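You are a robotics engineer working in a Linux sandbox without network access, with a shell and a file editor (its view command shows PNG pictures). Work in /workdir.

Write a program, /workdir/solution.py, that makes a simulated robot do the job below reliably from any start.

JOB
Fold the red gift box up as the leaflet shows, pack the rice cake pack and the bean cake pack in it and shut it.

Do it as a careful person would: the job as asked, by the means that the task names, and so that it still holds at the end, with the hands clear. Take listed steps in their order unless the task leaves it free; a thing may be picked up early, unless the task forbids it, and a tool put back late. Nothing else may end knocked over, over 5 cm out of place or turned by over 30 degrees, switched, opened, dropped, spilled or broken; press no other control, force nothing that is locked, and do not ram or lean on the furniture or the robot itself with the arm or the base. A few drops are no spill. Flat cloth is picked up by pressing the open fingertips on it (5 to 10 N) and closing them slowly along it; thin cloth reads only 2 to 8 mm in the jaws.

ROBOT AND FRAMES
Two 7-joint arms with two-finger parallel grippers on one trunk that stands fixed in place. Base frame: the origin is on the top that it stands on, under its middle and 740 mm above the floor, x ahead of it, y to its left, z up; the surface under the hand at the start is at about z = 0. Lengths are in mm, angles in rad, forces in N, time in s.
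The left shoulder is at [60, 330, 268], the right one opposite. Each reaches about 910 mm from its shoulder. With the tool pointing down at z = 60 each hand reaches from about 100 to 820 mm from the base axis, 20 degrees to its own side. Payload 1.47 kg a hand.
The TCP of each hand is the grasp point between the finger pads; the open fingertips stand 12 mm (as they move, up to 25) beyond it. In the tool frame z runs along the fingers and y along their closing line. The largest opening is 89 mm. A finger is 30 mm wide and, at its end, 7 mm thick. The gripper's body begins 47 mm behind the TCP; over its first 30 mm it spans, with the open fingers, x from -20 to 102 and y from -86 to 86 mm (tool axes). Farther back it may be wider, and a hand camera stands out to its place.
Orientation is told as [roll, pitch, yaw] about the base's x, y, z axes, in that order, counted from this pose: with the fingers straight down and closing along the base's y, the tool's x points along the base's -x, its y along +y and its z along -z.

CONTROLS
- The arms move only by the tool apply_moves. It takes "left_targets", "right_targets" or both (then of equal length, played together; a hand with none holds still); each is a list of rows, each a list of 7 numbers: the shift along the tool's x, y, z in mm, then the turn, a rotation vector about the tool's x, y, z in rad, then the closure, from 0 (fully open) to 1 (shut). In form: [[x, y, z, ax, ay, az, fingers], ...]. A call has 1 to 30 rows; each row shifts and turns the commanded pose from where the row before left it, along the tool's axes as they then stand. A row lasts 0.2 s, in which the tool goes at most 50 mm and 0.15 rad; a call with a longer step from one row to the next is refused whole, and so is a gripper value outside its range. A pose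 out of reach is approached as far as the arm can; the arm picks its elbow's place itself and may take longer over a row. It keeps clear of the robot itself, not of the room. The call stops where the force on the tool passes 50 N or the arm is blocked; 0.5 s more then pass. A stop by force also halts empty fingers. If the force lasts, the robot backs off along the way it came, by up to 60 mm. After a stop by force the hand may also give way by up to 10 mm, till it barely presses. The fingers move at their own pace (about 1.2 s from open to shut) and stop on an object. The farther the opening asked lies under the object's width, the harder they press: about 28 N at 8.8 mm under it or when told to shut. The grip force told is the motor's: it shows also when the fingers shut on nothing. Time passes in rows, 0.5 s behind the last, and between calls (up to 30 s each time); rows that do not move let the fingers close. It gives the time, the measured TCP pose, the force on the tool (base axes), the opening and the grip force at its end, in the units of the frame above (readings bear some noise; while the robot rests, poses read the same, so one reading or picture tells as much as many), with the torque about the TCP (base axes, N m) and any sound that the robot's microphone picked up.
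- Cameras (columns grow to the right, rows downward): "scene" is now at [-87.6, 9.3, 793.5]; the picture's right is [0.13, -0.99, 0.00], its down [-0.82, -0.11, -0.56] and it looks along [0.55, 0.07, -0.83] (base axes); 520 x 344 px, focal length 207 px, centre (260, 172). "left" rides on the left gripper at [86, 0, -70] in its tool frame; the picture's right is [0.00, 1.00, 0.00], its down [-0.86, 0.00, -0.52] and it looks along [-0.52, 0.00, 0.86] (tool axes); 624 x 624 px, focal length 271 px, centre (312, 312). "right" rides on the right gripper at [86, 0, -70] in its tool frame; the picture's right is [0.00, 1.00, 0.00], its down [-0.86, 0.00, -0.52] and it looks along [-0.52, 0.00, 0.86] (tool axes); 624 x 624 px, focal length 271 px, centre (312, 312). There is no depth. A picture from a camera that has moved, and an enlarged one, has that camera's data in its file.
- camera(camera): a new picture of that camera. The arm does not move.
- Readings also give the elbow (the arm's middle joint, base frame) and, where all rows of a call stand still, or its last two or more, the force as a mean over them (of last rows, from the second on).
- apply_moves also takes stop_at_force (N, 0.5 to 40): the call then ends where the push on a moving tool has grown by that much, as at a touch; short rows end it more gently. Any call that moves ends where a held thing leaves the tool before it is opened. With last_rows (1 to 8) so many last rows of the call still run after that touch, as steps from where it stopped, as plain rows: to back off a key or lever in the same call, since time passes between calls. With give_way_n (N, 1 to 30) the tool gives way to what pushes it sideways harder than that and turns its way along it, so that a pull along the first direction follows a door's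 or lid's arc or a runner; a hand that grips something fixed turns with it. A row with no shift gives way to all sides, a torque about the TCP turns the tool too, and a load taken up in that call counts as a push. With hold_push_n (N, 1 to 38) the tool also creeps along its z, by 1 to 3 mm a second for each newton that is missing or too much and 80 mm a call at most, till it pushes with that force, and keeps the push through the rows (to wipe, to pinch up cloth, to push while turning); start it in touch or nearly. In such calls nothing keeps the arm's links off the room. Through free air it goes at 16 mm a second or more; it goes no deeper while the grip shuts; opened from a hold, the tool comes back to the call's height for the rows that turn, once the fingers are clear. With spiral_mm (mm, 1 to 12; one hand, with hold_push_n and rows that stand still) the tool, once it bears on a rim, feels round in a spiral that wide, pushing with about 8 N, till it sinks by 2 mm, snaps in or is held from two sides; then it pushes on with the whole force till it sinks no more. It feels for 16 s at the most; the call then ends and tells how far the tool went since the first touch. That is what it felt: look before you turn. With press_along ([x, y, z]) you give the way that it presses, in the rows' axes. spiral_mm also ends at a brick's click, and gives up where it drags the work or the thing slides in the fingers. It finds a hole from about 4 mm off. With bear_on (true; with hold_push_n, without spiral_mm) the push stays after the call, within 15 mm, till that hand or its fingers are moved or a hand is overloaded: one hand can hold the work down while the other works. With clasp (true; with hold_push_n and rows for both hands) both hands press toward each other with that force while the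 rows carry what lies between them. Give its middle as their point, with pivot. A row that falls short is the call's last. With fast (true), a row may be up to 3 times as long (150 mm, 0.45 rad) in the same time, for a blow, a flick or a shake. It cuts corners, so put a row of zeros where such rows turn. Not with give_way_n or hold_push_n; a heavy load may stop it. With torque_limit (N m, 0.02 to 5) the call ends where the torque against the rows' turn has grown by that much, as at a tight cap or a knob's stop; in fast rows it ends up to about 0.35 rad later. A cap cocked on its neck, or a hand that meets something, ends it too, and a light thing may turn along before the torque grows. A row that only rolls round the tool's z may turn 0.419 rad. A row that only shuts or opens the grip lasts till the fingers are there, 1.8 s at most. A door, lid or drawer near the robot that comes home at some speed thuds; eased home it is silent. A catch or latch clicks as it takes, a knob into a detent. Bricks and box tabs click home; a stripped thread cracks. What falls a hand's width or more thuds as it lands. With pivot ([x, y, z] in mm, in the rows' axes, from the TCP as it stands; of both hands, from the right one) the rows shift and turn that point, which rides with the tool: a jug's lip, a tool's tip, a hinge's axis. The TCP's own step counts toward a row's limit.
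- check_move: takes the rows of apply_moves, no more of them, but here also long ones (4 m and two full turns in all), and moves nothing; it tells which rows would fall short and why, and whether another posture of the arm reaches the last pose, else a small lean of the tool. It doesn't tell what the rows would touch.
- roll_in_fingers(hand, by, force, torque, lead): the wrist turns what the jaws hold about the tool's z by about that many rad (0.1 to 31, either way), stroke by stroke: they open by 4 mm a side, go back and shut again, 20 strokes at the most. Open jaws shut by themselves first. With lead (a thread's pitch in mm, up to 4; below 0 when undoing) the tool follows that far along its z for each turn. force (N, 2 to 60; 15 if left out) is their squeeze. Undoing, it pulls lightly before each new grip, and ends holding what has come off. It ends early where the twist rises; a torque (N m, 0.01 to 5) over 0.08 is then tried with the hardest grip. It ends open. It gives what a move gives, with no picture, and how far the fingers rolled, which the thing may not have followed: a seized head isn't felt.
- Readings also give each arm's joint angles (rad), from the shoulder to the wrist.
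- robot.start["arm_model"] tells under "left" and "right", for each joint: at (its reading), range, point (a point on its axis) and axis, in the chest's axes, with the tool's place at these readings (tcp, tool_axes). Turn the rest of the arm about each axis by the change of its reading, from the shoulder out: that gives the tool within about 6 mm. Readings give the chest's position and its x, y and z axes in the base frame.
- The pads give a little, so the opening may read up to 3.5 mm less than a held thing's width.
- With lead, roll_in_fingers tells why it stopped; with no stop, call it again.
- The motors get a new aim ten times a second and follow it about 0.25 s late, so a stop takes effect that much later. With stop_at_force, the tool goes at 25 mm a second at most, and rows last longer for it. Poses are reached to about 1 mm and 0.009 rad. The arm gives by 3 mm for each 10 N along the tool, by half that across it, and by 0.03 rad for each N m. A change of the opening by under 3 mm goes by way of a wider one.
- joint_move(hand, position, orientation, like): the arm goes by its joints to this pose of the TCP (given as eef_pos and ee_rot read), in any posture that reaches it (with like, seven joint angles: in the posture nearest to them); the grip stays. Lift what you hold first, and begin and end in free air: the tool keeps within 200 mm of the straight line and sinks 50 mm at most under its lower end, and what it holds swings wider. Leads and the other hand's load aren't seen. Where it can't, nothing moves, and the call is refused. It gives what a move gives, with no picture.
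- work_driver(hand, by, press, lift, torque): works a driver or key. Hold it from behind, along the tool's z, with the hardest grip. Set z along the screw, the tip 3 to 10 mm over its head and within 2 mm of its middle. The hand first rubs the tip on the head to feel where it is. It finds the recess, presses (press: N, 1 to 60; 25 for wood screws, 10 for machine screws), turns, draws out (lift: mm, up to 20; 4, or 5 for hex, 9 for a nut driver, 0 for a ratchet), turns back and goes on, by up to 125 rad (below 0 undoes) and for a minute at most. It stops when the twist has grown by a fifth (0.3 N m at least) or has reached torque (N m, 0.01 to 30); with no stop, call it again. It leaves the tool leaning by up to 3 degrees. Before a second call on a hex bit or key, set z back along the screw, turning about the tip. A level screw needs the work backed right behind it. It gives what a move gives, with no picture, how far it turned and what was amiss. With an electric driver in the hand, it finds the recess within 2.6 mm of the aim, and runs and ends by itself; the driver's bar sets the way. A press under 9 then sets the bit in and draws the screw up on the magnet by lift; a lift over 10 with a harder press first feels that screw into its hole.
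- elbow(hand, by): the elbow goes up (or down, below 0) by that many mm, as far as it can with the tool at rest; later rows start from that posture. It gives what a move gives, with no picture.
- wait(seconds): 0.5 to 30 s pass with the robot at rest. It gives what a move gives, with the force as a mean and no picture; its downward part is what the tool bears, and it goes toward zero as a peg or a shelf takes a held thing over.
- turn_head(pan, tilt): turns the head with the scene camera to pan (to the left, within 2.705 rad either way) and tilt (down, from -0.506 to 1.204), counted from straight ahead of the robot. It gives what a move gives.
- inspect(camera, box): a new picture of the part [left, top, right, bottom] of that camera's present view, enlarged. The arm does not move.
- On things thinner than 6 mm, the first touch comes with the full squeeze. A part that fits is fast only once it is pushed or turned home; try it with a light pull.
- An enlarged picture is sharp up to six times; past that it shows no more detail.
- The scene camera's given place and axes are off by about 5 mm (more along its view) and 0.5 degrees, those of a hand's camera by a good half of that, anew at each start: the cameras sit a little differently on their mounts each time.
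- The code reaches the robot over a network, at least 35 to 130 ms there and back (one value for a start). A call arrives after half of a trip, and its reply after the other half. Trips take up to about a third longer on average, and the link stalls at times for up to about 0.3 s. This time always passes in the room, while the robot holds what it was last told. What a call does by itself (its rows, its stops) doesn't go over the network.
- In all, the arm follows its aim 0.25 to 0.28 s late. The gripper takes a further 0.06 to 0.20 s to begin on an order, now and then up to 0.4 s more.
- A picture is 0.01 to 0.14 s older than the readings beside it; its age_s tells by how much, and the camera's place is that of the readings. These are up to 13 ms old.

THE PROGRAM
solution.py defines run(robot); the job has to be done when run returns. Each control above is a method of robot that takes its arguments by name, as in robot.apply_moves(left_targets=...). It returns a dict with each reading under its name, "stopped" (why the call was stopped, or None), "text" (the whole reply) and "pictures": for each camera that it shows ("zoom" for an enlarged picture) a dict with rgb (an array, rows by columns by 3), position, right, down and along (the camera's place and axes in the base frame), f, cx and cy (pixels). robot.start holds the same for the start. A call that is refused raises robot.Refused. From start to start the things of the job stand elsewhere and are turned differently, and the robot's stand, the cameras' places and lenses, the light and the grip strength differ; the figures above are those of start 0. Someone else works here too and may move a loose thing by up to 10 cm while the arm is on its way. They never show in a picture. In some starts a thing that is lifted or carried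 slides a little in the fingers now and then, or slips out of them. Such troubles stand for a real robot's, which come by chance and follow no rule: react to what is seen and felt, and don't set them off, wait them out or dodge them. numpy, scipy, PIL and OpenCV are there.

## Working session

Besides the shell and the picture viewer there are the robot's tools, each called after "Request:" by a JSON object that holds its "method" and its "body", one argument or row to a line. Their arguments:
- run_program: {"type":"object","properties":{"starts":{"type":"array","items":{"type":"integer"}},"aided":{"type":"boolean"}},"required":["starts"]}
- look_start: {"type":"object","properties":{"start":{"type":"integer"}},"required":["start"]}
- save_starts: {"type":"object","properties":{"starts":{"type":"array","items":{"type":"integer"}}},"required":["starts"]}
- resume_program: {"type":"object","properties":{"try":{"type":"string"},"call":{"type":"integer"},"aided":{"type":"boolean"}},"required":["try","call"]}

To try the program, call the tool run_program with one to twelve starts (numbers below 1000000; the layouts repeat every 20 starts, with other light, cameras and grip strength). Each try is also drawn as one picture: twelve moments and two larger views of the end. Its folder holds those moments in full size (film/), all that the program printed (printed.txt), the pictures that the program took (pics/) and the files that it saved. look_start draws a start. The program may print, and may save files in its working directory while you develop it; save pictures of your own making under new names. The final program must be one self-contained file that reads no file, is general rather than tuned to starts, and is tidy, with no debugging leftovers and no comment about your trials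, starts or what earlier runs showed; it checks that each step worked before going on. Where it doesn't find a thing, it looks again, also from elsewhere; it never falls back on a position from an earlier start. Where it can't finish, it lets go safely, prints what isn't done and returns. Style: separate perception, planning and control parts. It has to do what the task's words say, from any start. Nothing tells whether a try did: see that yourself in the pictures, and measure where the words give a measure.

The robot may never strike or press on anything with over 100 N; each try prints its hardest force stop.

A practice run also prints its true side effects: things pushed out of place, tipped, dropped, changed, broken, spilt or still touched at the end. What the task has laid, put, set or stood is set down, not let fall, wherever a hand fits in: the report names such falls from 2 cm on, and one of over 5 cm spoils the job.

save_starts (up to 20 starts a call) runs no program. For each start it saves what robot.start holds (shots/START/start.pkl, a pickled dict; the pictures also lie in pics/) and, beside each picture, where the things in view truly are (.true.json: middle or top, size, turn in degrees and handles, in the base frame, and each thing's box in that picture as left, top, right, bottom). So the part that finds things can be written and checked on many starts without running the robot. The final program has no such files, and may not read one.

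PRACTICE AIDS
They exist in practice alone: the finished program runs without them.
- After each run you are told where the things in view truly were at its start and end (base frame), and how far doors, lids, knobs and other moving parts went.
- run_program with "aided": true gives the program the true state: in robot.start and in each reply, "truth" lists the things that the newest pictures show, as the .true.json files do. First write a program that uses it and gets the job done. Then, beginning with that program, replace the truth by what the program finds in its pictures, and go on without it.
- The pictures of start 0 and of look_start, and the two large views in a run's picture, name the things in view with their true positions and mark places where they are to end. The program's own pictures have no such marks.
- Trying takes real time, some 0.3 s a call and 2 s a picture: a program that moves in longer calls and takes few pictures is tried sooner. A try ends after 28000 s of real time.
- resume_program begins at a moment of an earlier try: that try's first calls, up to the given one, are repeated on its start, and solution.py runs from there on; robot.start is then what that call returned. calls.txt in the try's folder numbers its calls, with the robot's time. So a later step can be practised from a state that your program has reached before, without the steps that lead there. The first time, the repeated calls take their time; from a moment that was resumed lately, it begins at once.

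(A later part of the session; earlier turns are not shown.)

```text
truly, parts that move: red gift box left front ear turns from 90 (shut) to 0 (open) degrees: -0 at the start, -4.5 to 156.1 on the way, 89.6 at the end; red gift box right back ear turns from 90 (shut) to 0 (open) degrees: 0 at the start, -5 to 159.1 on the way, 89.5 at the end; red gift box right side turns from 90 (shut) to 0 (open) degrees: -0 at the start, -0 to 137.3 on the way, 89.7 at the end; red gift box inner wall turns from 90 (shut) to 0 (open) degrees: -0 at the start, -0 to 122.3 on the way, 91.6 at the end; red gift box wall top turns from 90 (shut) to 0 (open) degrees: -0 at the start, -0 to 89.8 on the way, 87.7 at the end; red gift box left side turns from 90 (shut) to 0 (open) degrees: -0 at the start, -0 to 136.9 on the way, 89.2 at the end; red gift box right front ear turns from 90 (shut) to 0 (open) degrees: -0 at the start, -5.1 to 159.3 on the way, 89.6 at the end; red gift box front wall turns from 90 (shut) to 0 (open) degrees: -0 at the start, -0 to 90.4 on the way, 89.5 at the end
DONE 533

start 23: the program ran to its end; ended at 624 s after 523 calls; force stops 0; side effects: none; picture: runs/050_start23/film.png
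truly, at the start (base frame, mm): red gift box middle [313.0, 171.0, 2.0], turned 100.0 degrees; rice cake pack middle [748.0, 109.0, 17.0], turned 42.0 degrees; red gift box inside top [311.0, 171.0, 3.0], turned 100.0 degrees; bean cake pack middle [680.0, 183.0, 17.0], turned 42.0 degrees; leaflet middle [285.0, -114.0, 133.0], turned 178.0 degrees; red gift box left side middle [334.0, 56.0, 2.0], turned to -0.0 degrees (shut 90.0, open 0.0); red gift box left front ear middle [422.0, 72.0, 2.0], turned to -0.0 degrees (shut 90.0, open 0.0); red gift box right front ear middle [381.0, 302.0, 2.0], turned to -0.0 degrees (shut 90.0, open 0.0); red gift box right side middle [293.0, 286.0, 2.0], turned to -0.0 degrees (shut 90.0, open 0.0); red gift box left back ear middle [245.0, 40.0, 2.0], turned to 0.0 degrees (shut 90.0, open 0.0); red gift box front wall middle [406.0, 188.0, 2.0], turned to -0.0 degrees (shut 90.0, open 0.0); red gift box wall top middle [440.0, 194.0, 2.0], turned to -0.0 degrees (shut 90.0, open 0.0); red gift box inner wall middle [473.0, 199.0, 2.0], turned to -0.0 degrees (shut 90.0, open 0.0); red gift box right back ear middle [204.0, 270.0, 2.0], turned to 0.0 degrees (shut 90.0, open 0.0); red gift box back wall middle [220.0, 154.0, 2.0], turned to -0.0 degrees (shut 90.0, open 0.0); red gift box left lid wing middle [147.0, 36.0, 2.0], turned to 0.0 degrees (shut 90.0, open 0.0)
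truly, at the end (base frame, mm): red gift box middle [450.0, 168.0, 2.0], turned 88.0 degrees; red gift box left lid wing middle [443.0, 87.0, 40.0], turned to 91.8 degrees (shut 90.0, open 0.0); red gift box right lid wing middle [448.0, 248.0, 41.0], turned to 94.4 degrees (shut 90.0, open 0.0); red gift box left side middle [447.0, 81.0, 32.0], turned to 89.3 degrees (shut 90.0, open 0.0); red gift box right side middle [452.0, 255.0, 32.0], turned to 89.6 degrees (shut 90.0, open 0.0); red gift box left front ear middle [509.0, 109.0, 32.0], turned to 89.6 degrees (shut 90.0, open 0.0); red gift box wall top middle [511.0, 166.0, 63.0], turned to 87.4 degrees (shut 90.0, open 0.0); red gift box lid middle [443.0, 168.0, 62.0], turned to 92.2 degrees (shut 90.0, open 0.0); red gift box left back ear middle [387.0, 113.0, 32.0], turned to 89.5 degrees (shut 90.0, open 0.0); red gift box lid flap middle [502.0, 166.0, 36.0], turned to 87.6 degrees (shut 90.0, open 0.0); red gift box inner wall middle [507.0, 166.0, 33.0], turned to 91.9 degrees (shut 90.0, open 0.0); red gift box front wall middle [514.0, 166.0, 32.0], turned to 89.5 degrees (shut 90.0, open 0.0); red gift box back wall middle [385.0, 170.0, 32.0], turned to 87.9 degrees (shut 90.0, open 0.0); leaflet middle [285.0, -114.0, 133.0], turned 178.0 degrees; bamboo board middle [714.0, 146.0, 6.0], turned 42.0 degrees; racket charging dock middle [840.0, -230.0, 301.0], turned -90.0 degrees
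truly, parts that move: red gift box left side turns from 90 (shut) to 0 (open) degrees: -0 at the start, -0 to 137.5 on the way, 89.3 at the end; red gift box left front ear turns from 90 (shut) to 0 (open) degrees: -0 at the start, -5.5 to 157.3 on the way, 89.6 at the end; red gift box right front ear turns from 90 (shut) to 0 (open) degrees: -0 at the start, -7.1 to 159.5 on the way, 89.6 at the end; red gift box right side turns from 90 (shut) to 0 (open) degrees: -0 at the start, -0 to 138.3 on the way, 89.6 at the end; red gift box left back ear turns from 90 (shut) to 0 (open) degrees: 0 at the start, -5.4 to 156.1 on the way, 89.5 at the end; red gift box front wall turns from 90 (shut) to 0 (open) degrees: -0 at the start, -0 to 90.5 on the way, 89.5 at the end; red gift box wall top turns from 90 (shut) to 0 (open) degrees: -0 at the start, -0 to 89.9 on the way, 87.4 at the end; red gift box inner wall turns from 90 (shut) to 0 (open) degrees: -0 at the start, -0 to 124.4 on the way, 91.9 at the end
DONE 523

start 25: the program ran to its end; ended at 639 s after 530 calls; force stops 0; side effects: none; picture: runs/050_start25/film.png
truly, at the start (base frame, mm): red gift box middle [302.0, 170.0, 2.0], turned 107.0 degrees; rice cake pack middle [665.0, 110.0, 17.0], turned -27.0 degrees; red gift box inside top [300.0, 169.0, 3.0], turned 107.0 degrees; bean cake pack middle [710.0, 199.0, 17.0], turned -27.0 degrees; leaflet middle [309.0, -106.0, 133.0], turned -165.0 degrees; red gift box right front ear middle [353.0, 308.0, 2.0], turned to -0.0 degrees (shut 90.0, open 0.0); red gift box left front ear middle [422.0, 85.0, 2.0], turned to -0.0 degrees (shut 90.0, open 0.0); red gift box inner wall middle [456.0, 218.0, 2.0], turned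 to -0.0 degrees (shut 90.0, open 0.0); red gift box left side middle [336.0, 58.0, 2.0], turned to -0.0 degrees (shut 90.0, open 0.0); red gift box wall top middle [425.0, 208.0, 2.0], turned to -0.0 degrees (shut 90.0, open 0.0); red gift box front wall middle [392.0, 198.0, 2.0], turned to -0.0 degrees (shut 90.0, open 0.0); red gift box left back ear middle [250.0, 31.0, 2.0], turned to 0.0 degrees (shut 90.0, open 0.0); red gift box right side middle [267.0, 281.0, 2.0], turned to -0.0 degrees (shut 90.0, open 0.0); bamboo board middle [688.0, 154.0, 6.0], turned -27.0 degrees; red gift box left lid wing middle [154.0, 15.0, 2.0], turned to 0.0 degrees (shut 90.0, open 0.0); red gift box back wall middle [211.0, 141.0, 2.0], turned to -0.0 degrees (shut 90.0, open 0.0)
truly, at the end (base frame, mm): red gift box middle [408.0, 207.0, 2.0], turned 103.0 degrees; red gift box left lid wing middle [422.0, 128.0, 40.0], turned to 92.9 degrees (shut 90.0, open 0.0); red gift box right lid wing middle [385.0, 285.0, 40.0], turned to 93.7 degrees (shut 90.0, open 0.0); red gift box left side middle [428.0, 123.0, 32.0], turned to 89.4 degrees (shut 90.0, open 0.0); red gift box right side middle [388.0, 292.0, 32.0], turned to 89.8 degrees (shut 90.0, open 0.0); red gift box left front ear middle [480.0, 165.0, 32.0], turned to 89.6 degrees (shut 90.0, open 0.0); red gift box wall top middle [467.0, 221.0, 63.0], turned to 88.3 degrees (shut 90.0, open 0.0); red gift box lid middle [401.0, 206.0, 62.0], turned to 92.6 degrees (shut 90.0, open 0.0); red gift box left back ear middle [362.0, 138.0, 32.0], turned to 89.5 degrees (shut 90.0, open 0.0); red gift box lid flap middle [459.0, 219.0, 35.0], turned to 87.3 degrees (shut 90.0, open 0.0); red gift box inner wall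 middle [464.0, 220.0, 33.0], turned to 91.0 degrees (shut 90.0, open 0.0); red gift box front wall middle [471.0, 222.0, 32.0], turned to 89.5 degrees (shut 90.0, open 0.0); red gift box back wall middle [344.0, 193.0, 32.0], turned to 88.0 degrees (shut 90.0, open 0.0); leaflet middle [322.0, -102.0, 133.0], turned -164.0 degrees; bamboo board middle [688.0, 154.0, 6.0], turned -27.0 degrees
truly, parts that move: red gift box right front ear turns from 90 (shut) to 0 (open) degrees: -0 at the start, -6.2 to 167.4 on the way, 89.6 at the end; red gift box left front ear turns from 90 (shut) to 0 (open) degrees: -0 at the start, -5.4 to 156.6 on the way, 89.6 at the end; red gift box inner wall turns from 90 (shut) to 0 (open) degrees: -0 at the start, -0 to 119 on the way, 91 at the end; red gift box left side turns from 90 (shut) to 0 (open) degrees: -0 at the start, -0 to 137.5 on the way, 89.4 at the end; red gift box wall top turns from 90 (shut) to 0 (open) degrees: -0 at the start, -0 to 90.3 on the way, 88.3 at the end; red gift box front wall turns from 90 (shut) to 0 (open) degrees: -0 at the start, -0 to 90.4 on the way, 89.5 at the end; red gift box left back ear turns from 90 (shut) to 0 (open) degrees: 0 at the start, -5.4 to 158.4 on the way, 89.5 at the end; red gift box right side turns from 90 (shut) to 0 (open) degrees: -0 at the start, -0 to 137.9 on the way, 89.8 at the end
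DONE 530

start 26: the program ran to its end; ended at 450 s after 389 calls; force stops 0; side effects: none; picture: runs/050_start26/film.png
truly, at the start (base frame, mm): red gift box middle [426.0, 239.0, 2.0], turned 113.0 degrees; rice cake pack middle [820.0, 59.0, 17.0], turned 12.0 degrees; red gift box inside top [425.0, 239.0, 3.0], turned 113.0 degrees; bean cake pack middle [800.0, 157.0, 17.0], turned 12.0 degrees; leaflet middle [371.0, -128.0, 133.0], turned 172.0 degrees; red gift box right side middle [380.0, 347.0, 2.0], turned to -0.0 degrees (shut 90.0, open 0.0); red gift box right front ear middle [463.0, 382.0, 2.0], turned to -0.0 degrees (shut 90.0, open 0.0); red gift box right back ear middle [298.0, 311.0, 2.0], turned to 0.0 degrees (shut 90.0, open 0.0); red gift box front wall middle [514.0, 277.0, 2.0], turned to -0.0 degrees (shut 90.0, open 0.0); red gift box wall top middle [545.0, 290.0, 2.0], turned to 0.0 degrees (shut 90.0, open 0.0); red gift box back wall middle [339.0, 202.0, 2.0], turned to -0.0 degrees (shut 90.0, open 0.0); red gift box left back ear middle [390.0, 96.0, 2.0], turned to 0.0 degrees (shut 90.0, open 0.0); red gift box left lid wing middle [295.0, 70.0, 2.0], turned to 0.0 degrees (shut 90.0, open 0.0); red gift box inner wall middle [575.0, 303.0, 2.0], turned to 0.0 degrees (shut 90.0, open 0.0); red gift box right lid wing middle [213.0, 261.0, 2.0], turned to 0.0 degrees (shut 90.0, open 0.0); red gift box left side middle [473.0, 132.0, 2.0], turned to -0.0 degrees (shut 90.0, open 0.0)
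truly, at the end (base frame, mm): red gift box middle [416.0, 183.0, 2.0], turned 82.0 degrees; rice cake pack middle [820.0, 59.0, 17.0], turned 12.0 degrees; red gift box inside top [415.0, 183.0, 3.0], turned 82.0 degrees; red gift box inner wall middle [519.0, 169.0, 51.0], turned to 71.0 degrees (shut 90.0, open 0.0); red gift box wall top middle [538.0, 166.0, 26.0], turned to 41.6 degrees (shut 90.0, open 0.0); red gift box left back ear middle [346.0, 128.0, 37.0], turned to 87.1 degrees (shut 90.0, open 0.0); red gift box left side middle [404.0, 91.0, 32.0], turned to 78.4 degrees (shut 90.0, open 0.0); red gift box left front ear middle [469.0, 111.0, 37.0], turned to 88.2 degrees (shut 90.0, open 0.0); red gift box front wall middle [508.0, 170.0, 12.0], turned to 20.7 degrees (shut 90.0, open 0.0); red gift box right front ear middle [485.0, 238.0, 38.0], turned to 89.6 degrees (shut 90.0, open 0.0); red gift box back wall middle [322.0, 196.0, 2.0], turned to -0.0 degrees (shut 90.0, open 0.0); red gift box right side middle [429.0, 275.0, 32.0], turned to 77.8 degrees (shut 90.0, open 0.0); red gift box right back ear middle [365.0, 255.0, 38.0], turned to 91.0 degrees (shut 90.0, open 0.0); red gift box left lid wing middle [217.0, 105.0, 2.0], turned to 0.6 degrees (shut 90.0, open 0.0); leaflet middle [371.0, -128.0, 133.0], turned 172.0 degrees; red gift box lid middle [234.0, 208.0, 2.0], turned to -0.0 degrees (shut 90.0, open 0.0)
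truly, parts that move: red gift box right side turns from 90 (shut) to 0 (open) degrees: -0 at the start, -0 to 137.8 on the way, 77.8 at the end; red gift box right front ear turns from 90 (shut) to 0 (open) degrees: -0 at the start, -6 to 162.5 on the way, 89.6 at the end; red gift box right back ear turns from 90 (shut) to 0 (open) degrees: 0 at the start, -6 to 160.4 on the way, 91 at the end; red gift box front wall turns from 90 (shut) to 0 (open) degrees: -0 at the start, -0 to 90.4 on the way, 20.7 at the end; red gift box wall top turns from 90 (shut) to 0 (open) degrees: 0 at the start, 0 to 72.8 on the way, 41.6 at the end; red gift box back wall turns from 90 (shut) to 0 (open) degrees: -0 at the start, -0.8 to 1.2 on the way, -0 at the end; red gift box left back ear turns from 90 (shut) to 0 (open) degrees: 0 at the start, -2.1 to 157.6 on the way, 87.1 at the end; red gift box left lid wing turns from 90 (shut) to 0 (open) degrees: 0 at the start, 0 to 0.7 on the way, 0.6 at the end
FAILED 389 303:the left hand met nothing to press on 343:the left hand met nothing to press on 383:the left hand met nothing to press on 389:the left hand met nothing to press on

start 27: the program ran to its end; ended at 700 s after 587 calls; force stops 0; side effects: none; picture: runs/050_start27/film.png
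truly, at the start (base frame, mm): red gift box middle [320.0, 163.0, 2.0], turned 93.0 degrees; rice cake pack middle [624.0, 50.0, 17.0], turned -79.0 degrees; red gift box inside top [319.0, 163.0, 3.0], turned 93.0 degrees; bean cake pack middle [722.0, 69.0, 17.0], turned -79.0 degrees; leaflet middle [310.0, -87.0, 133.0], turned -178.0 degrees; red gift box right front ear middle [405.0, 284.0, 2.0], turned to -0.0 degrees (shut 90.0, open 0.0); red gift box front wall middle [415.0, 168.0, 2.0], turned to -0.0 degrees (shut 90.0, open 0.0); red gift box wall top middle [449.0, 169.0, 2.0], turned to -0.0 degrees (shut 90.0, open 0.0); red gift box right side middle [315.0, 280.0, 2.0], turned to -0.0 degrees (shut 90.0, open 0.0); red gift box inner wall middle [482.0, 171.0, 2.0], turned to -0.0 degrees (shut 90.0, open 0.0); red gift box right back ear middle [225.0, 276.0, 2.0], turned to 0.0 degrees (shut 90.0, open 0.0); red gift box left front ear middle [416.0, 50.0, 2.0], turned to -0.0 degrees (shut 90.0, open 0.0); red gift box back wall middle [226.0, 159.0, 2.0], turned to -0.0 degrees (shut 90.0, open 0.0); red gift box left side middle [326.0, 46.0, 2.0], turned to -0.0 degrees (shut 90.0, open 0.0); red gift box left back ear middle [236.0, 42.0, 2.0], turned to 0.0 degrees (shut 90.0, open 0.0); red gift box right lid wing middle [129.0, 259.0, 2.0], turned to 0.0 degrees (shut 90.0, open 0.0)
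truly, at the end (base frame, mm): red gift box middle [433.0, 190.0, 2.0], turned 98.0 degrees; red gift box left lid wing middle [440.0, 109.0, 41.0], turned to 90.9 degrees (shut 90.0, open 0.0); red gift box right lid wing middle [418.0, 271.0, 41.0], turned to 90.9 degrees (shut 90.0, open 0.0); red gift box left side middle [445.0, 104.0, 32.0], turned to 89.4 degrees (shut 90.0, open 0.0); red gift box right side middle [421.0, 276.0, 32.0], turned to 89.6 degrees (shut 90.0, open 0.0); red gift box left front ear middle [501.0, 142.0, 32.0], turned to 89.6 degrees (shut 90.0, open 0.0); red gift box wall top middle [493.0, 199.0, 63.0], turned to 87.9 degrees (shut 90.0, open 0.0); red gift box lid middle [426.0, 190.0, 63.0], turned to 91.9 degrees (shut 90.0, open 0.0); red gift box left back ear middle [380.0, 125.0, 32.0], turned to 89.5 degrees (shut 90.0, open 0.0); red gift box lid flap middle [485.0, 198.0, 37.0], turned to 87.9 degrees (shut 90.0, open 0.0); red gift box inner wall middle [489.0, 198.0, 33.0], turned to 91.4 degrees (shut 90.0, open 0.0); red gift box front wall middle [497.0, 199.0, 32.0], turned to 89.5 degrees (shut 90.0, open 0.0); leaflet middle [310.0, -87.0, 133.0], turned -178.0 degrees; red gift box back wall middle [368.0, 182.0, 32.0], turned to 87.9 degrees (shut 90.0, open 0.0); bamboo board middle [673.0, 60.0, 6.0], turned -79.0 degrees
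truly, parts that move: red gift box right front ear turns from 90 (shut) to 0 (open) degrees: -0 at the start, -6.4 to 161 on the way, 89.6 at the end; red gift box front wall turns from 90 (shut) to 0 (open) degrees: -0 at the start, -0 to 90.4 on the way, 89.5 at the end; red gift box wall top turns from 90 (shut) to 0 (open) degrees: -0 at the start, -0 to 90.2 on the way, 87.9 at the end; red gift box right side turns from 90 (shut) to 0 (open) degrees: -0 at the start, -0 to 138 on the way, 89.6 at the end; red gift box inner wall turns from 90 (shut) to 0 (open) degrees: -0 at the start, -0 to 121.1 on the way, 91.4 at the end; red gift box right back ear turns from 90 (shut) to 0 (open) degrees: 0 at the start, -6.4 to 159.1 on the way, 89.5 at the end; red gift box left front ear turns from 90 (shut) to 0 (open) degrees: -0 at the start, -1.7 to 155.6 on the way, 89.6 at the end; red gift box back wall turns from 90 (shut) to 0 (open) degrees: -0 at the start, -1.2 to 90.4 on the way, 87.9 at the end
DONE 587

start 30: the program ran to its end; ended at 778 s after 626 calls; force stops 3, the hardest at 55 N; side effects: gift flap is still touched; picture: runs/050_start30/film.png
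truly, at the start (base frame, mm): red gift box middle [384.0, 173.0, 2.0], turned 79.0 degrees; rice cake pack middle [783.0, 119.0, 17.0], turned 1.0 degrees; red gift box inside top [382.0, 173.0, 3.0], turned 79.0 degrees; bean cake pack middle [781.0, 219.0, 17.0], turned 1.0 degrees; red gift box right side middle [406.0, 288.0, 2.0], turned to -0.0 degrees (shut 90.0, open 0.0); leaflet middle [360.0, -83.0, 133.0], turned -180.0 degrees; red gift box right front ear middle [494.0, 271.0, 2.0], turned to -0.0 degrees (shut 90.0, open 0.0); red gift box right back ear middle [317.0, 304.0, 2.0], turned to 0.0 degrees (shut 90.0, open 0.0); red gift box front wall middle [477.0, 155.0, 2.0], turned to -0.0 degrees (shut 90.0, open 0.0); red gift box left front ear middle [451.0, 41.0, 2.0], turned to -0.0 degrees (shut 90.0, open 0.0); red gift box back wall middle [291.0, 190.0, 2.0], turned to -0.0 degrees (shut 90.0, open 0.0); red gift box wall top middle [511.0, 149.0, 2.0], turned to -0.0 degrees (shut 90.0, open 0.0); red gift box right lid wing middle [219.0, 309.0, 2.0], turned to 0.0 degrees (shut 90.0, open 0.0); red gift box left side middle [362.0, 57.0, 2.0], turned to -0.0 degrees (shut 90.0, open 0.0); red gift box inner wall middle [543.0, 143.0, 2.0], turned to -0.0 degrees (shut 90.0, open 0.0); red gift box lid middle [203.0, 207.0, 2.0], turned to -0.0 degrees (shut 90.0, open 0.0)
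truly, at the end (base frame, mm): red gift box middle [441.0, 190.0, 2.0], turned 95.0 degrees; rice cake pack middle [437.0, 163.0, 12.0], turned -85.0 degrees; bean cake pack middle [440.0, 189.0, 30.0], turned -83.0 degrees; red gift box lid flap middle [424.0, 188.0, 163.0], turned to 52.3 degrees (shut 90.0, open 0.0); red gift box lid middle [372.0, 183.0, 106.0], turned to 59.3 degrees (shut 90.0, open 0.0); red gift box wall top middle [502.0, 195.0, 63.0], turned to 86.3 degrees (shut 90.0, open 0.0); red gift box left lid wing middle [400.0, 104.0, 98.0], turned to 92.3 degrees (shut 90.0, open 0.0); red gift box front wall middle [505.0, 195.0, 32.0], turned to 89.6 degrees (shut 90.0, open 0.0); red gift box inner wall middle [498.0, 195.0, 33.0], turned to 93.0 degrees (shut 90.0, open 0.0); red gift box right lid wing middle [386.0, 266.0, 99.0], turned to 92.3 degrees (shut 90.0, open 0.0); red gift box right side middle [433.0, 276.0, 32.0], turned to 89.6 degrees (shut 90.0, open 0.0); red gift box left back ear middle [384.0, 127.0, 33.0], turned to 88.1 degrees (shut 90.0, open 0.0); red gift box back wall middle [361.0, 182.0, 28.0], turned to 58.1 degrees (shut 90.0, open 0.0); red gift box left side middle [448.0, 103.0, 32.0], turned to 89.0 degrees (shut 90.0, open 0.0); red gift box right back ear middle [375.0, 241.0, 32.0], turned to 89.7 degrees (shut 90.0, open 0.0); leaflet middle [360.0, -84.0, 133.0], turned -180.0 degrees
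truly, parts that move: red gift box right side turns from 90 (shut) to 0 (open) degrees: -0 at the start, -0 to 137 on the way, 89.6 at the end; red gift box right front ear turns from 90 (shut) to 0 (open) degrees: -0 at the start, -4.5 to 158.9 on the way, 89.6 at the end; red gift box right back ear turns from 90 (shut) to 0 (open) degrees: 0 at the start, -4.5 to 158.9 on the way, 89.7 at the end; red gift box front wall turns from 90 (shut) to 0 (open) degrees: -0 at the start, -0 to 90.4 on the way, 89.6 at the end; red gift box left front ear turns from 90 (shut) to 0 (open) degrees: -0 at the start, -3.8 to 160.1 on the way, 89.6 at the end; red gift box back wall turns from 90 (shut) to 0 (open) degrees: -0 at the start, -0.9 to 90.4 on the way, 58.1 at the end; red gift box wall top turns from 90 (shut) to 0 (open) degrees: -0 at the start, -0 to 89.7 on the way, 86.3 at the end; red gift box right lid wing turns from 90 (shut) to 0 (open) degrees: 0 at the start, 0 to 163.8 on the way, 92.3 at the end
FAILED 626 552: after the stop); the commanded pose is now the measured one 578: after the stop); the commanded pose is now the measured one 622: after the stop); the commanded pose is now the measured one 626: after the stop); the commanded pose is now the measured one

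start 31: the program ran to its end; ended at 631 s after 519 calls; force stops 0; side effects: none; picture: runs/050_start31/film.png
truly, at the start (base frame, mm): red gift box middle [304.0, 176.0, 2.0], turned 103.0 degrees; rice cake pack middle [699.0, 120.0, 17.0], turned 135.0 degrees; red gift box inside top [302.0, 175.0, 3.0], turned 103.0 degrees; bean cake pack middle [628.0, 50.0, 17.0], turned 135.0 degrees; leaflet middle [283.0, -121.0, 133.0], turned 174.0 degrees; red gift box left front ear middle [418.0, 82.0, 2.0], turned to -0.0 degrees (shut 90.0, open 0.0); red gift box left side middle [330.0, 61.0, 2.0], turned to -0.0 degrees (shut 90.0, open 0.0); red gift box right front ear middle [365.0, 310.0, 2.0], turned to -0.0 degrees (shut 90.0, open 0.0); bamboo board middle [664.0, 85.0, 6.0], turned 135.0 degrees; red gift box left back ear middle [242.0, 41.0, 2.0], turned to 0.0 degrees (shut 90.0, open 0.0); red gift box front wall middle [396.0, 197.0, 2.0], turned to -0.0 degrees (shut 90.0, open 0.0); red gift box wall top middle [429.0, 205.0, 2.0], turned to -0.0 degrees (shut 90.0, open 0.0); red gift box inner wall middle [462.0, 212.0, 2.0], turned to -0.0 degrees (shut 90.0, open 0.0); red gift box right side middle [277.0, 290.0, 2.0], turned to -0.0 degrees (shut 90.0, open 0.0); red gift box right back ear middle [190.0, 269.0, 2.0], turned to 0.0 degrees (shut 90.0, open 0.0); red gift box back wall middle [211.0, 154.0, 2.0], turned to -0.0 degrees (shut 90.0, open 0.0)
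truly, at the end (base frame, mm): red gift box middle [443.0, 149.0, 2.0], turned 84.0 degrees; red gift box left lid wing middle [430.0, 69.0, 40.0], turned to 92.9 degrees (shut 90.0, open 0.0); red gift box right lid wing middle [448.0, 230.0, 40.0], turned to 93.5 degrees (shut 90.0, open 0.0); red gift box left side middle [434.0, 63.0, 32.0], turned to 89.3 degrees (shut 90.0, open 0.0); red gift box right side middle [453.0, 235.0, 32.0], turned to 89.7 degrees (shut 90.0, open 0.0); red gift box left front ear middle [497.0, 86.0, 32.0], turned to 89.6 degrees (shut 90.0, open 0.0); red gift box wall top middle [504.0, 143.0, 63.0], turned to 88.3 degrees (shut 90.0, open 0.0); red gift box lid middle [436.0, 150.0, 62.0], turned to 92.4 degrees (shut 90.0, open 0.0); red gift box left back ear middle [376.0, 99.0, 32.0], turned to 89.5 degrees (shut 90.0, open 0.0); red gift box lid flap middle [496.0, 143.0, 36.0], turned to 87.4 degrees (shut 90.0, open 0.0); red gift box inner wall middle [500.0, 143.0, 33.0], turned to 91.0 degrees (shut 90.0, open 0.0); red gift box front wall middle [507.0, 142.0, 32.0], turned to 89.5 degrees (shut 90.0, open 0.0); leaflet middle [283.0, -121.0, 133.0], turned 174.0 degrees; red gift box back wall middle [378.0, 156.0, 32.0], turned to 88.0 degrees (shut 90.0, open 0.0); bamboo board middle [664.0, 85.0, 6.0], turned 135.0 degrees; racket charging dock middle [840.0, -230.0, 301.0], turned -90.0 degrees
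truly, parts that move: red gift box left front ear turns from 90 (shut) to 0 (open) degrees: -0 at the start, -3.9 to 156 on the way, 89.6 at the end; red gift box left side turns from 90 (shut) to 0 (open) degrees: -0 at the start, -0 to 136.7 on the way, 89.3 at the end; red gift box right front ear turns from 90 (shut) to 0 (open) degrees: -0 at the start, -5.9 to 161.1 on the way, 89.6 at the end; red gift box left back ear turns from 90 (shut) to 0 (open) degrees: 0 at the start, -3.9 to 155.3 on the way, 89.5 at the end; red gift box front wall turns from 90 (shut) to 0 (open) degrees: -0 at the start, -0 to 90.4 on the way, 89.5 at the end; red gift box wall top turns from 90 (shut) to 0 (open) degrees: -0 at the start, -0 to 90.2 on the way, 88.3 at the end; red gift box inner wall turns from 90 (shut) to 0 (open) degrees: -0 at the start, -0 to 119.4 on the way, 91 at the end; red gift box right side turns from 90 (shut) to 0 (open) degrees: -0 at the start, -0 to 137.7 on the way, 89.7 at the end
DONE 519

start 34: the program ran to its end; ended at 582 s after 470 calls; force stops 0; side effects: none; picture: runs/050_start34/film.png
truly, at the start (base frame, mm): red gift box middle [429.0, -56.0, 2.0], turned 53.0 degrees; rice cake pack middle [738.0, -263.0, 17.0], turned -141.0 degrees; red gift box inside top [427.0, -55.0, 3.0], turned 53.0 degrees; bean cake pack middle [801.0, -340.0, 17.0], turned -141.0 degrees; red gift box right side middle [500.0, 37.0, 2.0], turned to -0.0 degrees (shut 90.0, open 0.0); red gift box right back ear middle [428.0, 92.0, 2.0], turned to 0.0 degrees (shut 90.0, open 0.0); red gift box back wall middle [354.0, 2.0, 2.0], turned to -0.0 degrees (shut 90.0, open 0.0); red gift box right front ear middle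 [572.0, -18.0, 2.0], turned to -0.0 degrees (shut 90.0, open 0.0); red gift box right lid wing middle [343.0, 141.0, 2.0], turned to 0.0 degrees (shut 90.0, open 0.0); leaflet middle [222.0, -256.0, 133.0], turned 133.0 degrees; red gift box front wall middle [504.0, -113.0, 2.0], turned to -0.0 degrees (shut 90.0, open 0.0); red gift box lid middle [283.0, 57.0, 2.0], turned to -0.0 degrees (shut 90.0, open 0.0); red gift box wall top middle [531.0, -134.0, 2.0], turned to -0.0 degrees (shut 90.0, open 0.0); red gift box left side middle [358.0, -149.0, 2.0], turned to -0.0 degrees (shut 90.0, open 0.0); red gift box left back ear middle [286.0, -94.0, 2.0], turned to 0.0 degrees (shut 90.0, open 0.0); red gift box inner wall middle [557.0, -154.0, 2.0], turned to -0.0 degrees (shut 90.0, open 0.0)
truly, at the end (base frame, mm): red gift box middle [390.0, -12.0, 2.0], turned 46.0 degrees; rice cake pack middle [385.0, -4.0, 12.0], turned -134.0 degrees; red gift box inside top [389.0, -10.0, 3.0], turned 46.0 degrees; bean cake pack middle [801.0, -340.0, 17.0], turned -141.0 degrees; red gift box wall top middle [434.0, -54.0, 63.0], turned to 88.7 degrees (shut 90.0, open 0.0); red gift box left side middle [330.0, -74.0, 32.0], turned to 89.1 degrees (shut 90.0, open 0.0); red gift box inner wall middle [431.0, -51.0, 33.0], turned to 90.6 degrees (shut 90.0, open 0.0); red gift box left back ear middle [305.0, -10.0, 32.0], turned to 87.3 degrees (shut 90.0, open 0.0); red gift box right lid wing middle [338.0, 149.0, 93.0], turned to 95.7 degrees (shut 90.0, open 0.0); red gift box front wall middle [437.0, -56.0, 32.0], turned to 89.5 degrees (shut 90.0, open 0.0); red gift box right back ear middle [385.0, 73.0, 32.0], turned to 87.8 degrees (shut 90.0, open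 0.0); red gift box right front ear middle [474.0, -12.0, 32.0], turned to 89.6 degrees (shut 90.0, open 0.0); red gift box back wall middle [326.0, 50.0, 20.0], turned to 37.2 degrees (shut 90.0, open 0.0); red gift box right side middle [450.0, 51.0, 32.0], turned to 89.7 degrees (shut 90.0, open 0.0); red gift box left lid wing middle [227.0, 34.0, 94.0], turned to 95.2 degrees (shut 90.0, open 0.0); red gift box lid middle [275.0, 99.0, 74.0], turned to 0.1 degrees (shut 90.0, open 0.0)
truly, parts that move: red gift box right side turns from 90 (shut) to 0 (open) degrees: -0 at the start, -0 to 136.5 on the way, 89.7 at the end; red gift box right back ear turns from 90 (shut) to 0 (open) degrees: 0 at the start, -3.8 to 160.8 on the way, 87.8 at the end; red gift box back wall turns from 90 (shut) to 0 (open) degrees: -0 at the start, -0.1 to 88 on the way, 37.2 at the end; red gift box right front ear turns from 90 (shut) to 0 (open) degrees: -0 at the start, -3.8 to 161.9 on the way, 89.6 at the end; red gift box right lid wing turns from 90 (shut) to 0 (open) degrees: 0 at the start, 0 to 164.6 on the way, 95.7 at the end; red gift box front wall turns from 90 (shut) to 0 (open) degrees: -0 at the start, -0.1 to 90.4 on the way, 89.5 at the end; red gift box lid turns from 90 (shut) to 0 (open) degrees: -0 at the start, -0.1 to 7.4 on the way, 0.1 at the end; red gift box wall top turns from 90 (shut) to 0 (open) degrees: -0 at the start, -0 to 89.4 on the way, 88.7 at the end
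FAILED 468 467:a pose is out of reach

start 35: the program ran to its end; ended at 656 s after 541 calls; force stops 0; side effects: none; picture: runs/050_start35/film.png
truly, at the start (base frame, mm): red gift box middle [362.0, 175.0, 2.0], turned 90.0 degrees; rice cake pack middle [830.0, 100.0, 17.0], turned 131.0 degrees; red gift box inside top [360.0, 175.0, 3.0], turned 90.0 degrees; bean cake pack middle [755.0, 34.0, 17.0], turned 131.0 degrees; red gift box right side middle [361.0, 292.0, 2.0], turned to -0.0 degrees (shut 90.0, open 0.0); red gift box right front ear middle [452.0, 292.0, 2.0], turned to -0.0 degrees (shut 90.0, open 0.0); red gift box front wall middle [456.0, 175.0, 2.0], turned to -0.0 degrees (shut 90.0, open 0.0); red gift box wall top middle [490.0, 176.0, 2.0], turned to -0.0 degrees (shut 90.0, open 0.0); red gift box right back ear middle [271.0, 292.0, 2.0], turned to 0.0 degrees (shut 90.0, open 0.0); red gift box back wall middle [267.0, 175.0, 2.0], turned to -0.0 degrees (shut 90.0, open 0.0); red gift box inner wall middle [524.0, 176.0, 2.0], turned to -0.0 degrees (shut 90.0, open 0.0); red gift box left side middle [362.0, 58.0, 2.0], turned to -0.0 degrees (shut 90.0, open 0.0); red gift box left front ear middle [452.0, 58.0, 2.0], turned to -0.0 degrees (shut 90.0, open 0.0); red gift box left back ear middle [272.0, 58.0, 2.0], turned to 0.0 degrees (shut 90.0, open 0.0); red gift box right lid wing middle [174.0, 279.0, 2.0], turned to 0.0 degrees (shut 90.0, open 0.0); red gift box lid middle [177.0, 175.0, 2.0], turned to -0.0 degrees (shut 90.0, open 0.0)
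truly, at the end (base frame, mm): red gift box middle [448.0, 178.0, 2.0], turned 91.0 degrees; red gift box left lid wing middle [445.0, 97.0, 41.0], turned to 92.7 degrees (shut 90.0, open 0.0); red gift box right lid wing middle [443.0, 258.0, 41.0], turned to 93.9 degrees (shut 90.0, open 0.0); red gift box left side middle [449.0, 91.0, 32.0], turned to 89.3 degrees (shut 90.0, open 0.0); red gift box right side middle [447.0, 264.0, 32.0], turned to 90.4 degrees (shut 90.0, open 0.0); red gift box left front ear middle [510.0, 121.0, 32.0], turned to 89.6 degrees (shut 90.0, open 0.0); red gift box wall top middle [509.0, 179.0, 63.0], turned to 87.6 degrees (shut 90.0, open 0.0); red gift box lid middle [441.0, 178.0, 63.0], turned to 92.0 degrees (shut 90.0, open 0.0); leaflet middle [344.0, -85.0, 133.0], turned 176.0 degrees; red gift box left back ear middle [388.0, 120.0, 32.0], turned to 89.5 degrees (shut 90.0, open 0.0); red gift box lid flap middle [501.0, 179.0, 37.0], turned to 87.8 degrees (shut 90.0, open 0.0); red gift box inner wall middle [506.0, 179.0, 33.0], turned to 91.7 degrees (shut 90.0, open 0.0); red gift box front wall middle [513.0, 179.0, 32.0], turned to 89.5 degrees (shut 90.0, open 0.0); red gift box back wall middle [383.0, 177.0, 32.0], turned to 87.9 degrees (shut 90.0, open 0.0); bamboo board middle [792.0, 67.0, 6.0], turned 131.0 degrees
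truly, parts that move: red gift box right side turns from 90 (shut) to 0 (open) degrees: -0 at the start, -0 to 136.5 on the way, 90.4 at the end; red gift box right front ear turns from 90 (shut) to 0 (open) degrees: -0 at the start, -3.7 to 159.8 on the way, 89.6 at the end; red gift box front wall turns from 90 (shut) to 0 (open) degrees: -0 at the start, -0 to 90.4 on the way, 89.5 at the end; red gift box wall top turns from 90 (shut) to 0 (open) degrees: -0 at the start, -0 to 89.8 on the way, 87.6 at the end; red gift box right back ear turns from 90 (shut) to 0 (open) degrees: 0 at the start, -3.7 to 159.5 on the way, 89.5 at the end; red gift box back wall turns from 90 (shut) to 0 (open) degrees: -0 at the start, -0.8 to 90.4 on the way, 87.9 at the end; red gift box inner wall turns from 90 (shut) to 0 (open) degrees: -0 at the start, -0 to 122.6 on the way, 91.7 at the end; red gift box left side turns from 90 (shut) to 0 (open) degrees: -0 at the start, -0 to 137.6 on the way, 89.3 at the end
DONE 541

start 36: the program ran to its end; ended at 299 s after 263 calls; force stops 0; side effects: none; picture: runs/050_start36/film.png
truly, at the start (base frame, mm): red gift box middle [293.0, 151.0, 2.0], turned 82.0 degrees; rice cake pack middle [643.0, 46.0, 17.0], turned 3.0 degrees; red gift box inside top [291.0, 151.0, 3.0], turned 82.0 degrees; bean cake pack middle [638.0, 146.0, 17.0], turned 3.0 degrees; leaflet middle [315.0, -101.0, 133.0], turned 178.0 degrees; red gift box right front ear middle [399.0, 254.0, 2.0], turned to -0.0 degrees (shut 90.0, open 0.0); red gift box left front ear middle [366.0, 23.0, 2.0], turned to -0.0 degrees (shut 90.0, open 0.0); red gift box right side middle [309.0, 267.0, 2.0], turned to -0.0 degrees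 (shut 90.0, open 0.0); red gift box left side middle [276.0, 35.0, 2.0], turned to -0.0 degrees (shut 90.0, open 0.0); red gift box wall top middle [420.0, 133.0, 2.0], turned to -0.0 degrees (shut 90.0, open 0.0); red gift box front wall middle [387.0, 138.0, 2.0], turned to -0.0 degrees (shut 90.0, open 0.0); red gift box inner wall middle [453.0, 128.0, 2.0], turned to -0.0 degrees (shut 90.0, open 0.0); red gift box right back ear middle [220.0, 280.0, 2.0], turned to 0.0 degrees (shut 90.0, open 0.0); red gift box left back ear middle [187.0, 48.0, 2.0], turned to 0.0 degrees (shut 90.0, open 0.0); red gift box back wall middle [199.0, 164.0, 2.0], turned to -0.0 degrees (shut 90.0, open 0.0); bamboo board middle [640.0, 96.0, 6.0], turned 3.0 degrees
truly, at the end (base frame, mm): red gift box middle [325.0, 196.0, 2.0], turned 106.0 degrees; red gift box inside top [323.0, 196.0, 3.0], turned 106.0 degrees; red gift box right back ear middle [229.0, 242.0, 36.0], turned to 48.5 degrees (shut 90.0, open 0.0); red gift box left side middle [350.0, 107.0, 32.0], turned to 78.3 degrees (shut 90.0, open 0.0); red gift box left front ear middle [401.0, 152.0, 37.0], turned to 88.8 degrees (shut 90.0, open 0.0); red gift box left back ear middle [283.0, 118.0, 37.0], turned to 87.7 degrees (shut 90.0, open 0.0); red gift box right side middle [300.0, 285.0, 32.0], turned to 79.6 degrees (shut 90.0, open 0.0); red gift box back wall middle [234.0, 171.0, 2.0], turned to 0.0 degrees (shut 90.0, open 0.0); red gift box right front ear middle [367.0, 274.0, 37.0], turned to 89.6 degrees (shut 90.0, open 0.0); red gift box front wall middle [416.0, 222.0, 2.0], turned to 0.0 degrees (shut 90.0, open 0.0); red gift box right lid wing middle [117.0, 246.0, 2.0], turned to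 0.1 degrees (shut 90.0, open 0.0); red gift box lid middle [148.0, 147.0, 2.0], turned to -0.0 degrees (shut 90.0, open 0.0); red gift box wall top middle [449.0, 231.0, 2.0], turned to 0.0 degrees (shut 90.0, open 0.0); red gift box inner wall middle [481.0, 240.0, 2.0], turned to -0.0 degrees (shut 90.0, open 0.0); red gift box left lid wing middle [173.0, 46.0, 2.0], turned to 0.1 degrees (shut 90.0, open 0.0); leaflet middle [315.0, -101.0, 133.0], turned 178.0 degrees
truly, parts that move: red gift box right front ear turns from 90 (shut) to 0 (open) degrees: -0 at the start, -6.4 to 159.9 on the way, 89.6 at the end; red gift box left front ear turns from 90 (shut) to 0 (open) degrees: -0 at the start, -5.2 to 155.3 on the way, 88.8 at the end; red gift box right side turns from 90 (shut) to 0 (open) degrees: -0 at the start, -0 to 138 on the way, 79.6 at the end; red gift box left side turns from 90 (shut) to 0 (open) degrees: -0 at the start, -0 to 137.4 on the way, 78.3 at the end; red gift box wall top turns from 90 (shut) to 0 (open) degrees: -0 at the start, -0 to -0 on the way, 0 at the end; red gift box front wall turns from 90 (shut) to 0 (open) degrees: -0 at the start, -0 to 0.1 on the way, 0 at the end; red gift box inner wall turns from 90 (shut) to 0 (open) degrees: -0 at the start, -0 to -0 on the way, -0 at the end; red gift box right back ear turns from 90 (shut) to 0 (open) degrees: 0 at the start, -6.4 to 85.4 on the way, 48.5 at the end
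FAILED 263 172:a pose is out of reach 199:a pose is out of reach 229:a pose is out of reach 257:a pose is out of reach
```

```bash
cd /workdir
awk '/STEP 3/,/TROUBLE/' runs/050_start20/log.txt | cut -c1-200 | head -48; echo; awk '/STEP 3/,/LOOK.*front wall/' runs/050_start26/log.txt | grep -E "roll|press|TROUB" | cut -c1-200 | tail -32
```

```text
STEP 3 187 rolling the front wall over
188 225 rise L 220,254,224 w50 F0,1,-1 o20 e97 
189 226 hover L 332,338,224 w50 F-1,0,-1 o20 e35 
190 228 hover L 332,339,225 w0 F0,0,1 o20 e35 
191 230 rise R 331,130,152 w0 F-2,0,0 o0 e5 c155u box=320,181,2,y11,t0
192 236 hover R 309,94,151 w0 F0,-1,0 o0 e0 c160u 
193 238 hover R 309,93,150 w60 F1,0,0 o0 e0 c160u 
LOOK err 1.4,0.4,-0.0  share 0.61 
197 240 take_side R 310,91,48 w60 F0,0,0 o0 e-1 c151u 
198 242 take_side R 310,90,47 w3 F1,1,0 o0 e-1 c151u sR=90 box=321,181,2,y11,t0
199 243 roll R 310,91,47 w3 F-1,-2,8 o0 e-1 c151u 
200 245 hover L 474,200,142 w0 F0,0,-1 o7 e0 
201 247 hover L 474,201,142 w89 F1,0,0 o8 e0 
LOOK err 0.7,-0.2,-0.1  share 0.61 
205 249 prise_up L 475,198,28 w89 F0,0,1 o8 e0 
206 251 prise_up L 470,198,16 w89 F1,1,2 o7 e0 
207 251 press L 467,199,17 w89 F2,1,0 o7 e0 box=321,182,2,y11,t0
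208 252 press L 466,199,17 w89 F5,2,1 o8 e0 fw=1 box=320,181,2,y11,t0
209 253 press L 465,199,17 w89 F6,2,0 o8 e0 fw=0 box=319,181,2,y11,t0
210 254 press L 465,200,17 w89 F7,3,1 o7 e0 box=318,181,2,y12,t0
211 255 press L 464,200,18 w89 F7,2,0 o8 e0 fw=1
212 256 press L 464,200,18 w89 F7,4,0 o9 e0 
213 259 prise_up L 438,195,68 w89 F4,2,2 o8 e0 wt=37 iw=16 box=317,181,2,y12,t0
214 260 prise_up L 463,199,65 w89 F0,0,0 o7 e0 wt=12 fw=0 iw=1 box=320,182,2,y11,t0
215 262 roll L 463,199,65 w0 F1,1,1 o6 e0 
216 264 roll L 526,238,27 w0 F1,1,1 o7 e-1 bamboo board=687,185,6,y136,t0
217 266 roll L 504,235,59 w0 F4,1,0 o6 e-1 wt=30 fw=4 iw=10 box=319,182,2,y12,t0
218 269 roll L 374,277,97 w82 F2,0,0 o6 e0 feR=90 feL=95 wt=33 fw=90 iw=11 box=319,183,2,y12,t0
219 270 roll L 346,271,82 w82 F1,1,3 o6 e1 wt=30 iw=44
220 272 roll L 344,263,83 w73 F3,4,1 o6 e1 feL=92 sL=85 wt=33 box=318,182,2,y12,t0
221 273 roll L 344,262,79 w69 F0,2,2 o1 e0 wt=40 iw=45 box=318,181,2,y12,t0 stopped in row 2 (left hand): the held thing left the tool; the commanded pose is now the measured one
222 274 roll L 344,262,75 w70 F0,2,4 o5 e0 feL=93 sL=84 wt=42 iw=47 box=319,182,2,y11,t0
223 275 roll L 344,261,71 w66 F1,5,3 o5 e0 feL=94 wt=50 iw=52 box=320,182,2,y11,t0
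224 276 roll L 345,259,68 w65 F2,4,4 o6 e-1 sL=85 wt=55 iw=60
225 277 roll L 345,257,66 w63 F2,4,2 o6 e-2 iw=69 box=320,181,2,y11,t0
226 279 roll L 356,241,71 w37 F0,0,1 o0 e-1 feL=92 wt=53 iw=73 beL=89 box=319,179,2,y11,t0 stopped in row 7 (left hand): the held thing left the tool; the commanded pose is now the measured one
227 281 roll L 356,241,71 w34 F2,2,1 o9 e-1 feR=91 feL=93 sR=91 wt=49 iw=79 box=319,180,2,y11,t0
228 282 roll L 358,246,69 w30 F1,0,1 o0 e0 feR=90 feL=92 sR=90 wt=46 iw=90 box=319,184,2,y11,t0 stopped in row 2 (left hand): the held thing left the tool; the commanded pose is now the measured one
229 283 roll L 356,246,68 w33 F2,-1,4 o4 e-1 iw=87 box=318,184,2,y11,t0
230 285 roll L 359,247,65 w26 F0,0,4 o4 e0 feL=90 sL=86 wt=44 iw=100
231 286 roll L 362,247,63 w22 F-1,1,6 o5 e0 wt=46 fw=89 iw=107
232 287 roll L 365,248,61 w16 F0,-2,4 o5 e0 sL=87 wt=49 fw=90 iw=114
233 288 roll L 368,248,60 w10 F0,-4,0 o3 e0 wt=54 iw=122 box=319,184,2,y11,t0
234 290 let_go R 308,94,47 w50 F0,0,-1 o0 e-1 c150u sL=88 wt=57 iw=121 box=319,185,2,y11,t0
235 292 rise R 304,93,154 w50 F0,0,-2 o0 e0 c161u wt=58
236 293 roll R 384,121,100 w0 F0,-1,-1 o-1 e-1 c151u wt=59 iw=120
237 295 roll R 387,121,91 w0 F-2,-1,5 o0 e-1 c150u wt=60 bw=-1 box=319,185,2,y11,t1
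238 296 press R 388,121,91 w0 F-2,-3,9 o0 e-1 c150u box=319,184,3,y11,t1

224 271 roll L 456,238,76 w71 F3,3,2 o7 e-1 sL=85 wt=40 iw=48
225 272 roll L 456,237,72 w68 F0,3,4 o7 e-1 feL=93 wt=51 iw=51 box=409,170,2,y-6,t0
226 273 roll L 456,235,69 w65 F2,3,2 o6 e0 feL=95 wt=58 iw=55 box=409,169,2,y-7,t0
227 274 roll L 456,233,67 w64 F4,5,2 o8 e0 feL=94 wt=57 iw=65
228 277 roll L 462,216,71 w39 F4,4,3 o11 e0 sR=91 box=410,164,2,y-7,t0
229 278 roll L 465,218,69 w32 F2,-3,7 o8 e0 sL=86 feL=93 wt=55 iw=76 sR=90 box=410,167,2,y-7,t0
230 279 roll L 468,218,66 w27 F1,-2,7 o8 e0 feL=92 wt=54 iw=89
231 280 roll L 471,218,63 w21 F2,-2,6 o8 e0 iw=101
232 282 roll L 474,218,61 w17 F2,-1,4 o7 e0 sL=87 feL=90 wt=55 iw=109
233 283 roll L 477,217,60 w10 F2,-2,4 o7 e0 sL=88 wt=57 iw=120
236 288 roll R 455,92,102 w0 F0,0,1 o4 e-2 c168f 
237 289 roll R 455,92,92 w0 F-2,-1,4 o4 e-1 c163f 
238 290 press R 455,92,91 w0 F-1,-3,8 o3 e-1 c162f wt=60
239 291 press R 455,92,91 w0 F-2,-2,11 o2 e-1 c162f 
240 292 press R 455,92,90 w0 F-2,-2,14 o3 e-1 c162f 
241 292 press R 455,91,90 w0 F-1,-2,18 o3 e-1 c161f iw=119
242 293 press R 455,91,90 w0 F-4,-2,21 o3 e-1 c160f bw=-1
243 294 press R 455,91,90 w0 F-2,-3,21 o3 e-1 c160f wt=61
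244 295 press R 455,91,90 w0 F-1,-2,23 o2 e-1 c160f 
245 295 press R 455,91,90 w0 F-2,-3,24 o3 e-1 c160f 
246 296 press R 455,91,90 w0 F-1,-1,24 o3 e-1 c159f bw=0
247 297 roll L 475,218,59 w30 F0,0,0 o22 e0 wt=71 iw=103 sR=88
248 298 press R 455,91,89 w0 F-1,-4,27 o0 e-1 c159f wt=72 bw=-1
249 299 press R 455,91,89 w0 F-1,-2,28 o0 e-1 c158f 
250 300 press R 455,91,89 w0 F-2,-4,31 o0 e-1 c158f iw=102
251 300 press R 455,91,89 w0 F0,-1,31 o-1 e-1 c157f bw=0
252 301 press R 455,91,89 w0 F0,0,32 o0 e-1 c157f 
253 302 press R 455,91,89 w0 F0,-3,32 o0 e-1 c157f fw=89
254 303 press R 454,91,89 w0 F-1,-2,34 o0 e-1 c157f 
255 304 press R 454,91,89 w0 F2,-1,32 o0 e-1 c156f 
256 304 press R 454,91,89 w0 F0,0,35 o0 e-1 c156f iw=101
257 307 roll R 454,91,89 w0 F1,-2,34 o0 e-1 c156f wt=73
```

```bash
cd /workdir; awk '/STEP 3/,/STEP 4/' runs/050_start22/log.txt | grep -E "roll|press|TROUB" | cut -c1-160 | tail -32;  for s in 21 36; do grep -B3 -m1 TROUBLE runs/050_start$s/log.txt | cut -c1-330; done
```

```text
222 272 roll L 455,262,72 w81 F0,1,3 o0 e0 wt=45 feL=94 box=415,190,2,y1,t0 stopped in row 2 (left hand): the held thing left the tool; the commanded pose is no
223 274 roll L 455,262,71 w68 F2,3,4 o8 e0 iw=55 wt=49 box=415,191,2,y1,t0
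224 274 roll L 455,260,68 w65 F1,4,3 o8 e0 iw=65 wt=51 box=415,191,2,y0,t0
225 276 roll L 455,259,66 w64 F3,4,2 o9 e0 sL=85 iw=72 wt=53 box=416,191,2,y0,t0
226 278 roll L 462,242,71 w39 F0,0,1 o0 e0 iw=74 wt=49 box=417,187,2,y0,t0 stopped in row 7 (left hand): the held thing left the tool; the commanded pose is now
227 279 roll L 463,241,71 w39 F1,3,1 o10 e0 feL=93
228 281 roll L 466,244,69 w32 F0,0,1 o1 e0 iw=86 wt=46 box=417,189,2,y0,t0 stopped in row 2 (left hand): the held thing left the tool; the commanded pose is now
229 282 roll L 466,246,69 w32 F1,-3,4 o9 e0 iw=87 box=417,190,2,y0,t0
230 283 roll L 469,246,66 w27 F0,0,6 o7 e0 iw=98 wt=45 feL=90
231 284 roll L 472,246,63 w23 F-1,-3,5 o8 e0 sL=86 iw=107 wt=46 fw=89
232 286 roll L 474,246,62 w17 F0,0,5 o9 e0 sL=87 iw=115 wt=48 fw=90 box=417,191,2,y0,t0
233 287 roll L 477,246,60 w11 F0,-2,3 o8 e0 iw=122 wt=53 box=418,191,2,y0,t0
236 292 roll R 472,118,101 w0 F0,0,-1 o2 e-1 c147u wt=58 box=416,191,2,y0,t0
237 294 roll R 472,118,91 w0 F-1,-2,3 o2 e-1 c146u iw=120 wt=59 bw=-1 box=416,191,2,y0,t1
238 295 press R 471,118,91 w0 F-1,-1,7 o1 e-1 c146u iw=119 box=416,192,2,y0,t0
239 296 press R 472,118,91 w0 F-2,-1,9 o3 e-1 c147u wt=60 box=416,192,2,y0,t1
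240 296 press R 472,118,91 w0 F-3,-4,14 o2 e-1 c146u box=416,192,3,y0,t1
241 297 press R 472,118,91 w0 F-2,-3,16 o1 e-1 c147u iw=118 wt=61 box=416,192,2,y0,t1
242 298 press R 472,118,90 w0 F-3,-4,19 o1 e-1 c147u iw=115 wt=65
243 299 press R 471,118,89 w0 F-3,-3,20 o1 e-1 c147u iw=108 wt=72 sR=88
244 300 press R 471,118,89 w0 F-2,-1,19 o1 e-1 c147u iw=106 wt=75 box=416,192,2,y0,t0
245 300 press R 471,118,88 w0 F-3,-4,22 o0 e-1 c147u sL=89 iw=100 wt=80 sR=89 box=416,192,2,y0,t1 heard: click, click
246 301 press R 471,118,88 w0 F-2,-2,21 o0 e-1 c147u 
247 302 press R 470,118,88 w0 F-1,-2,23 o0 e-1 c147u bw=0 box=416,192,2,y0,t0
248 303 press R 470,118,88 w0 F0,-1,25 o1 e-1 c147u 
249 304 roll L 477,247,59 w30 F0,-1,0 o24 e0 iw=98 wt=81
250 305 press R 470,118,88 w0 F-1,-1,26 o0 e-1 c148u iw=96 wt=83
251 305 press R 470,118,88 w0 F0,-1,28 o0 e-1 c148u iw=94 wt=87
252 306 press R 470,118,87 w0 F-1,-1,30 o0 e-1 c148u iw=92 wt=88
253 307 press R 470,118,87 w0 F-1,-2,32 o0 e-1 c148u iw=91 wt=89 bw=-1
254 308 press R 470,118,87 w0 F0,-1,33 o0 e-1 c148u wt=90 bw=0
255 310 roll R 469,118,87 w0 F-1,-1,32 o0 e-1 c148u 
LOOK err 1.3,-0.1,0.2  share 0.68 
178 211 sweep_in L 184,291,40 w0 F0,0,0 o17 e49 
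179 215 sweep_in L 228,229,42 w25 F0,0,0 o17 e79 sL=92 beL=84 left hand out of reach, approached as far as the arm can: row 11 (row 11: the arm would meet the robot's body; short by 5.0 mm and 0.0 rad)
TROUBLE a pose is out of reach
LOOK err 0.8,0.4,-0.4  share 0.66 
171 198 sweep_in L 192,291,39 w0 F0,0,0 o19 e31 
172 202 sweep_in L 230,244,39 w50 F-1,0,0 o18 e78 sL=90 beL=83 left hand out of reach, approached as far as the arm can: row 14 (row 14: the arm would meet the robot's body; short by 6.0 mm and 0.0 rad)
TROUBLE a pose is out of reach
```

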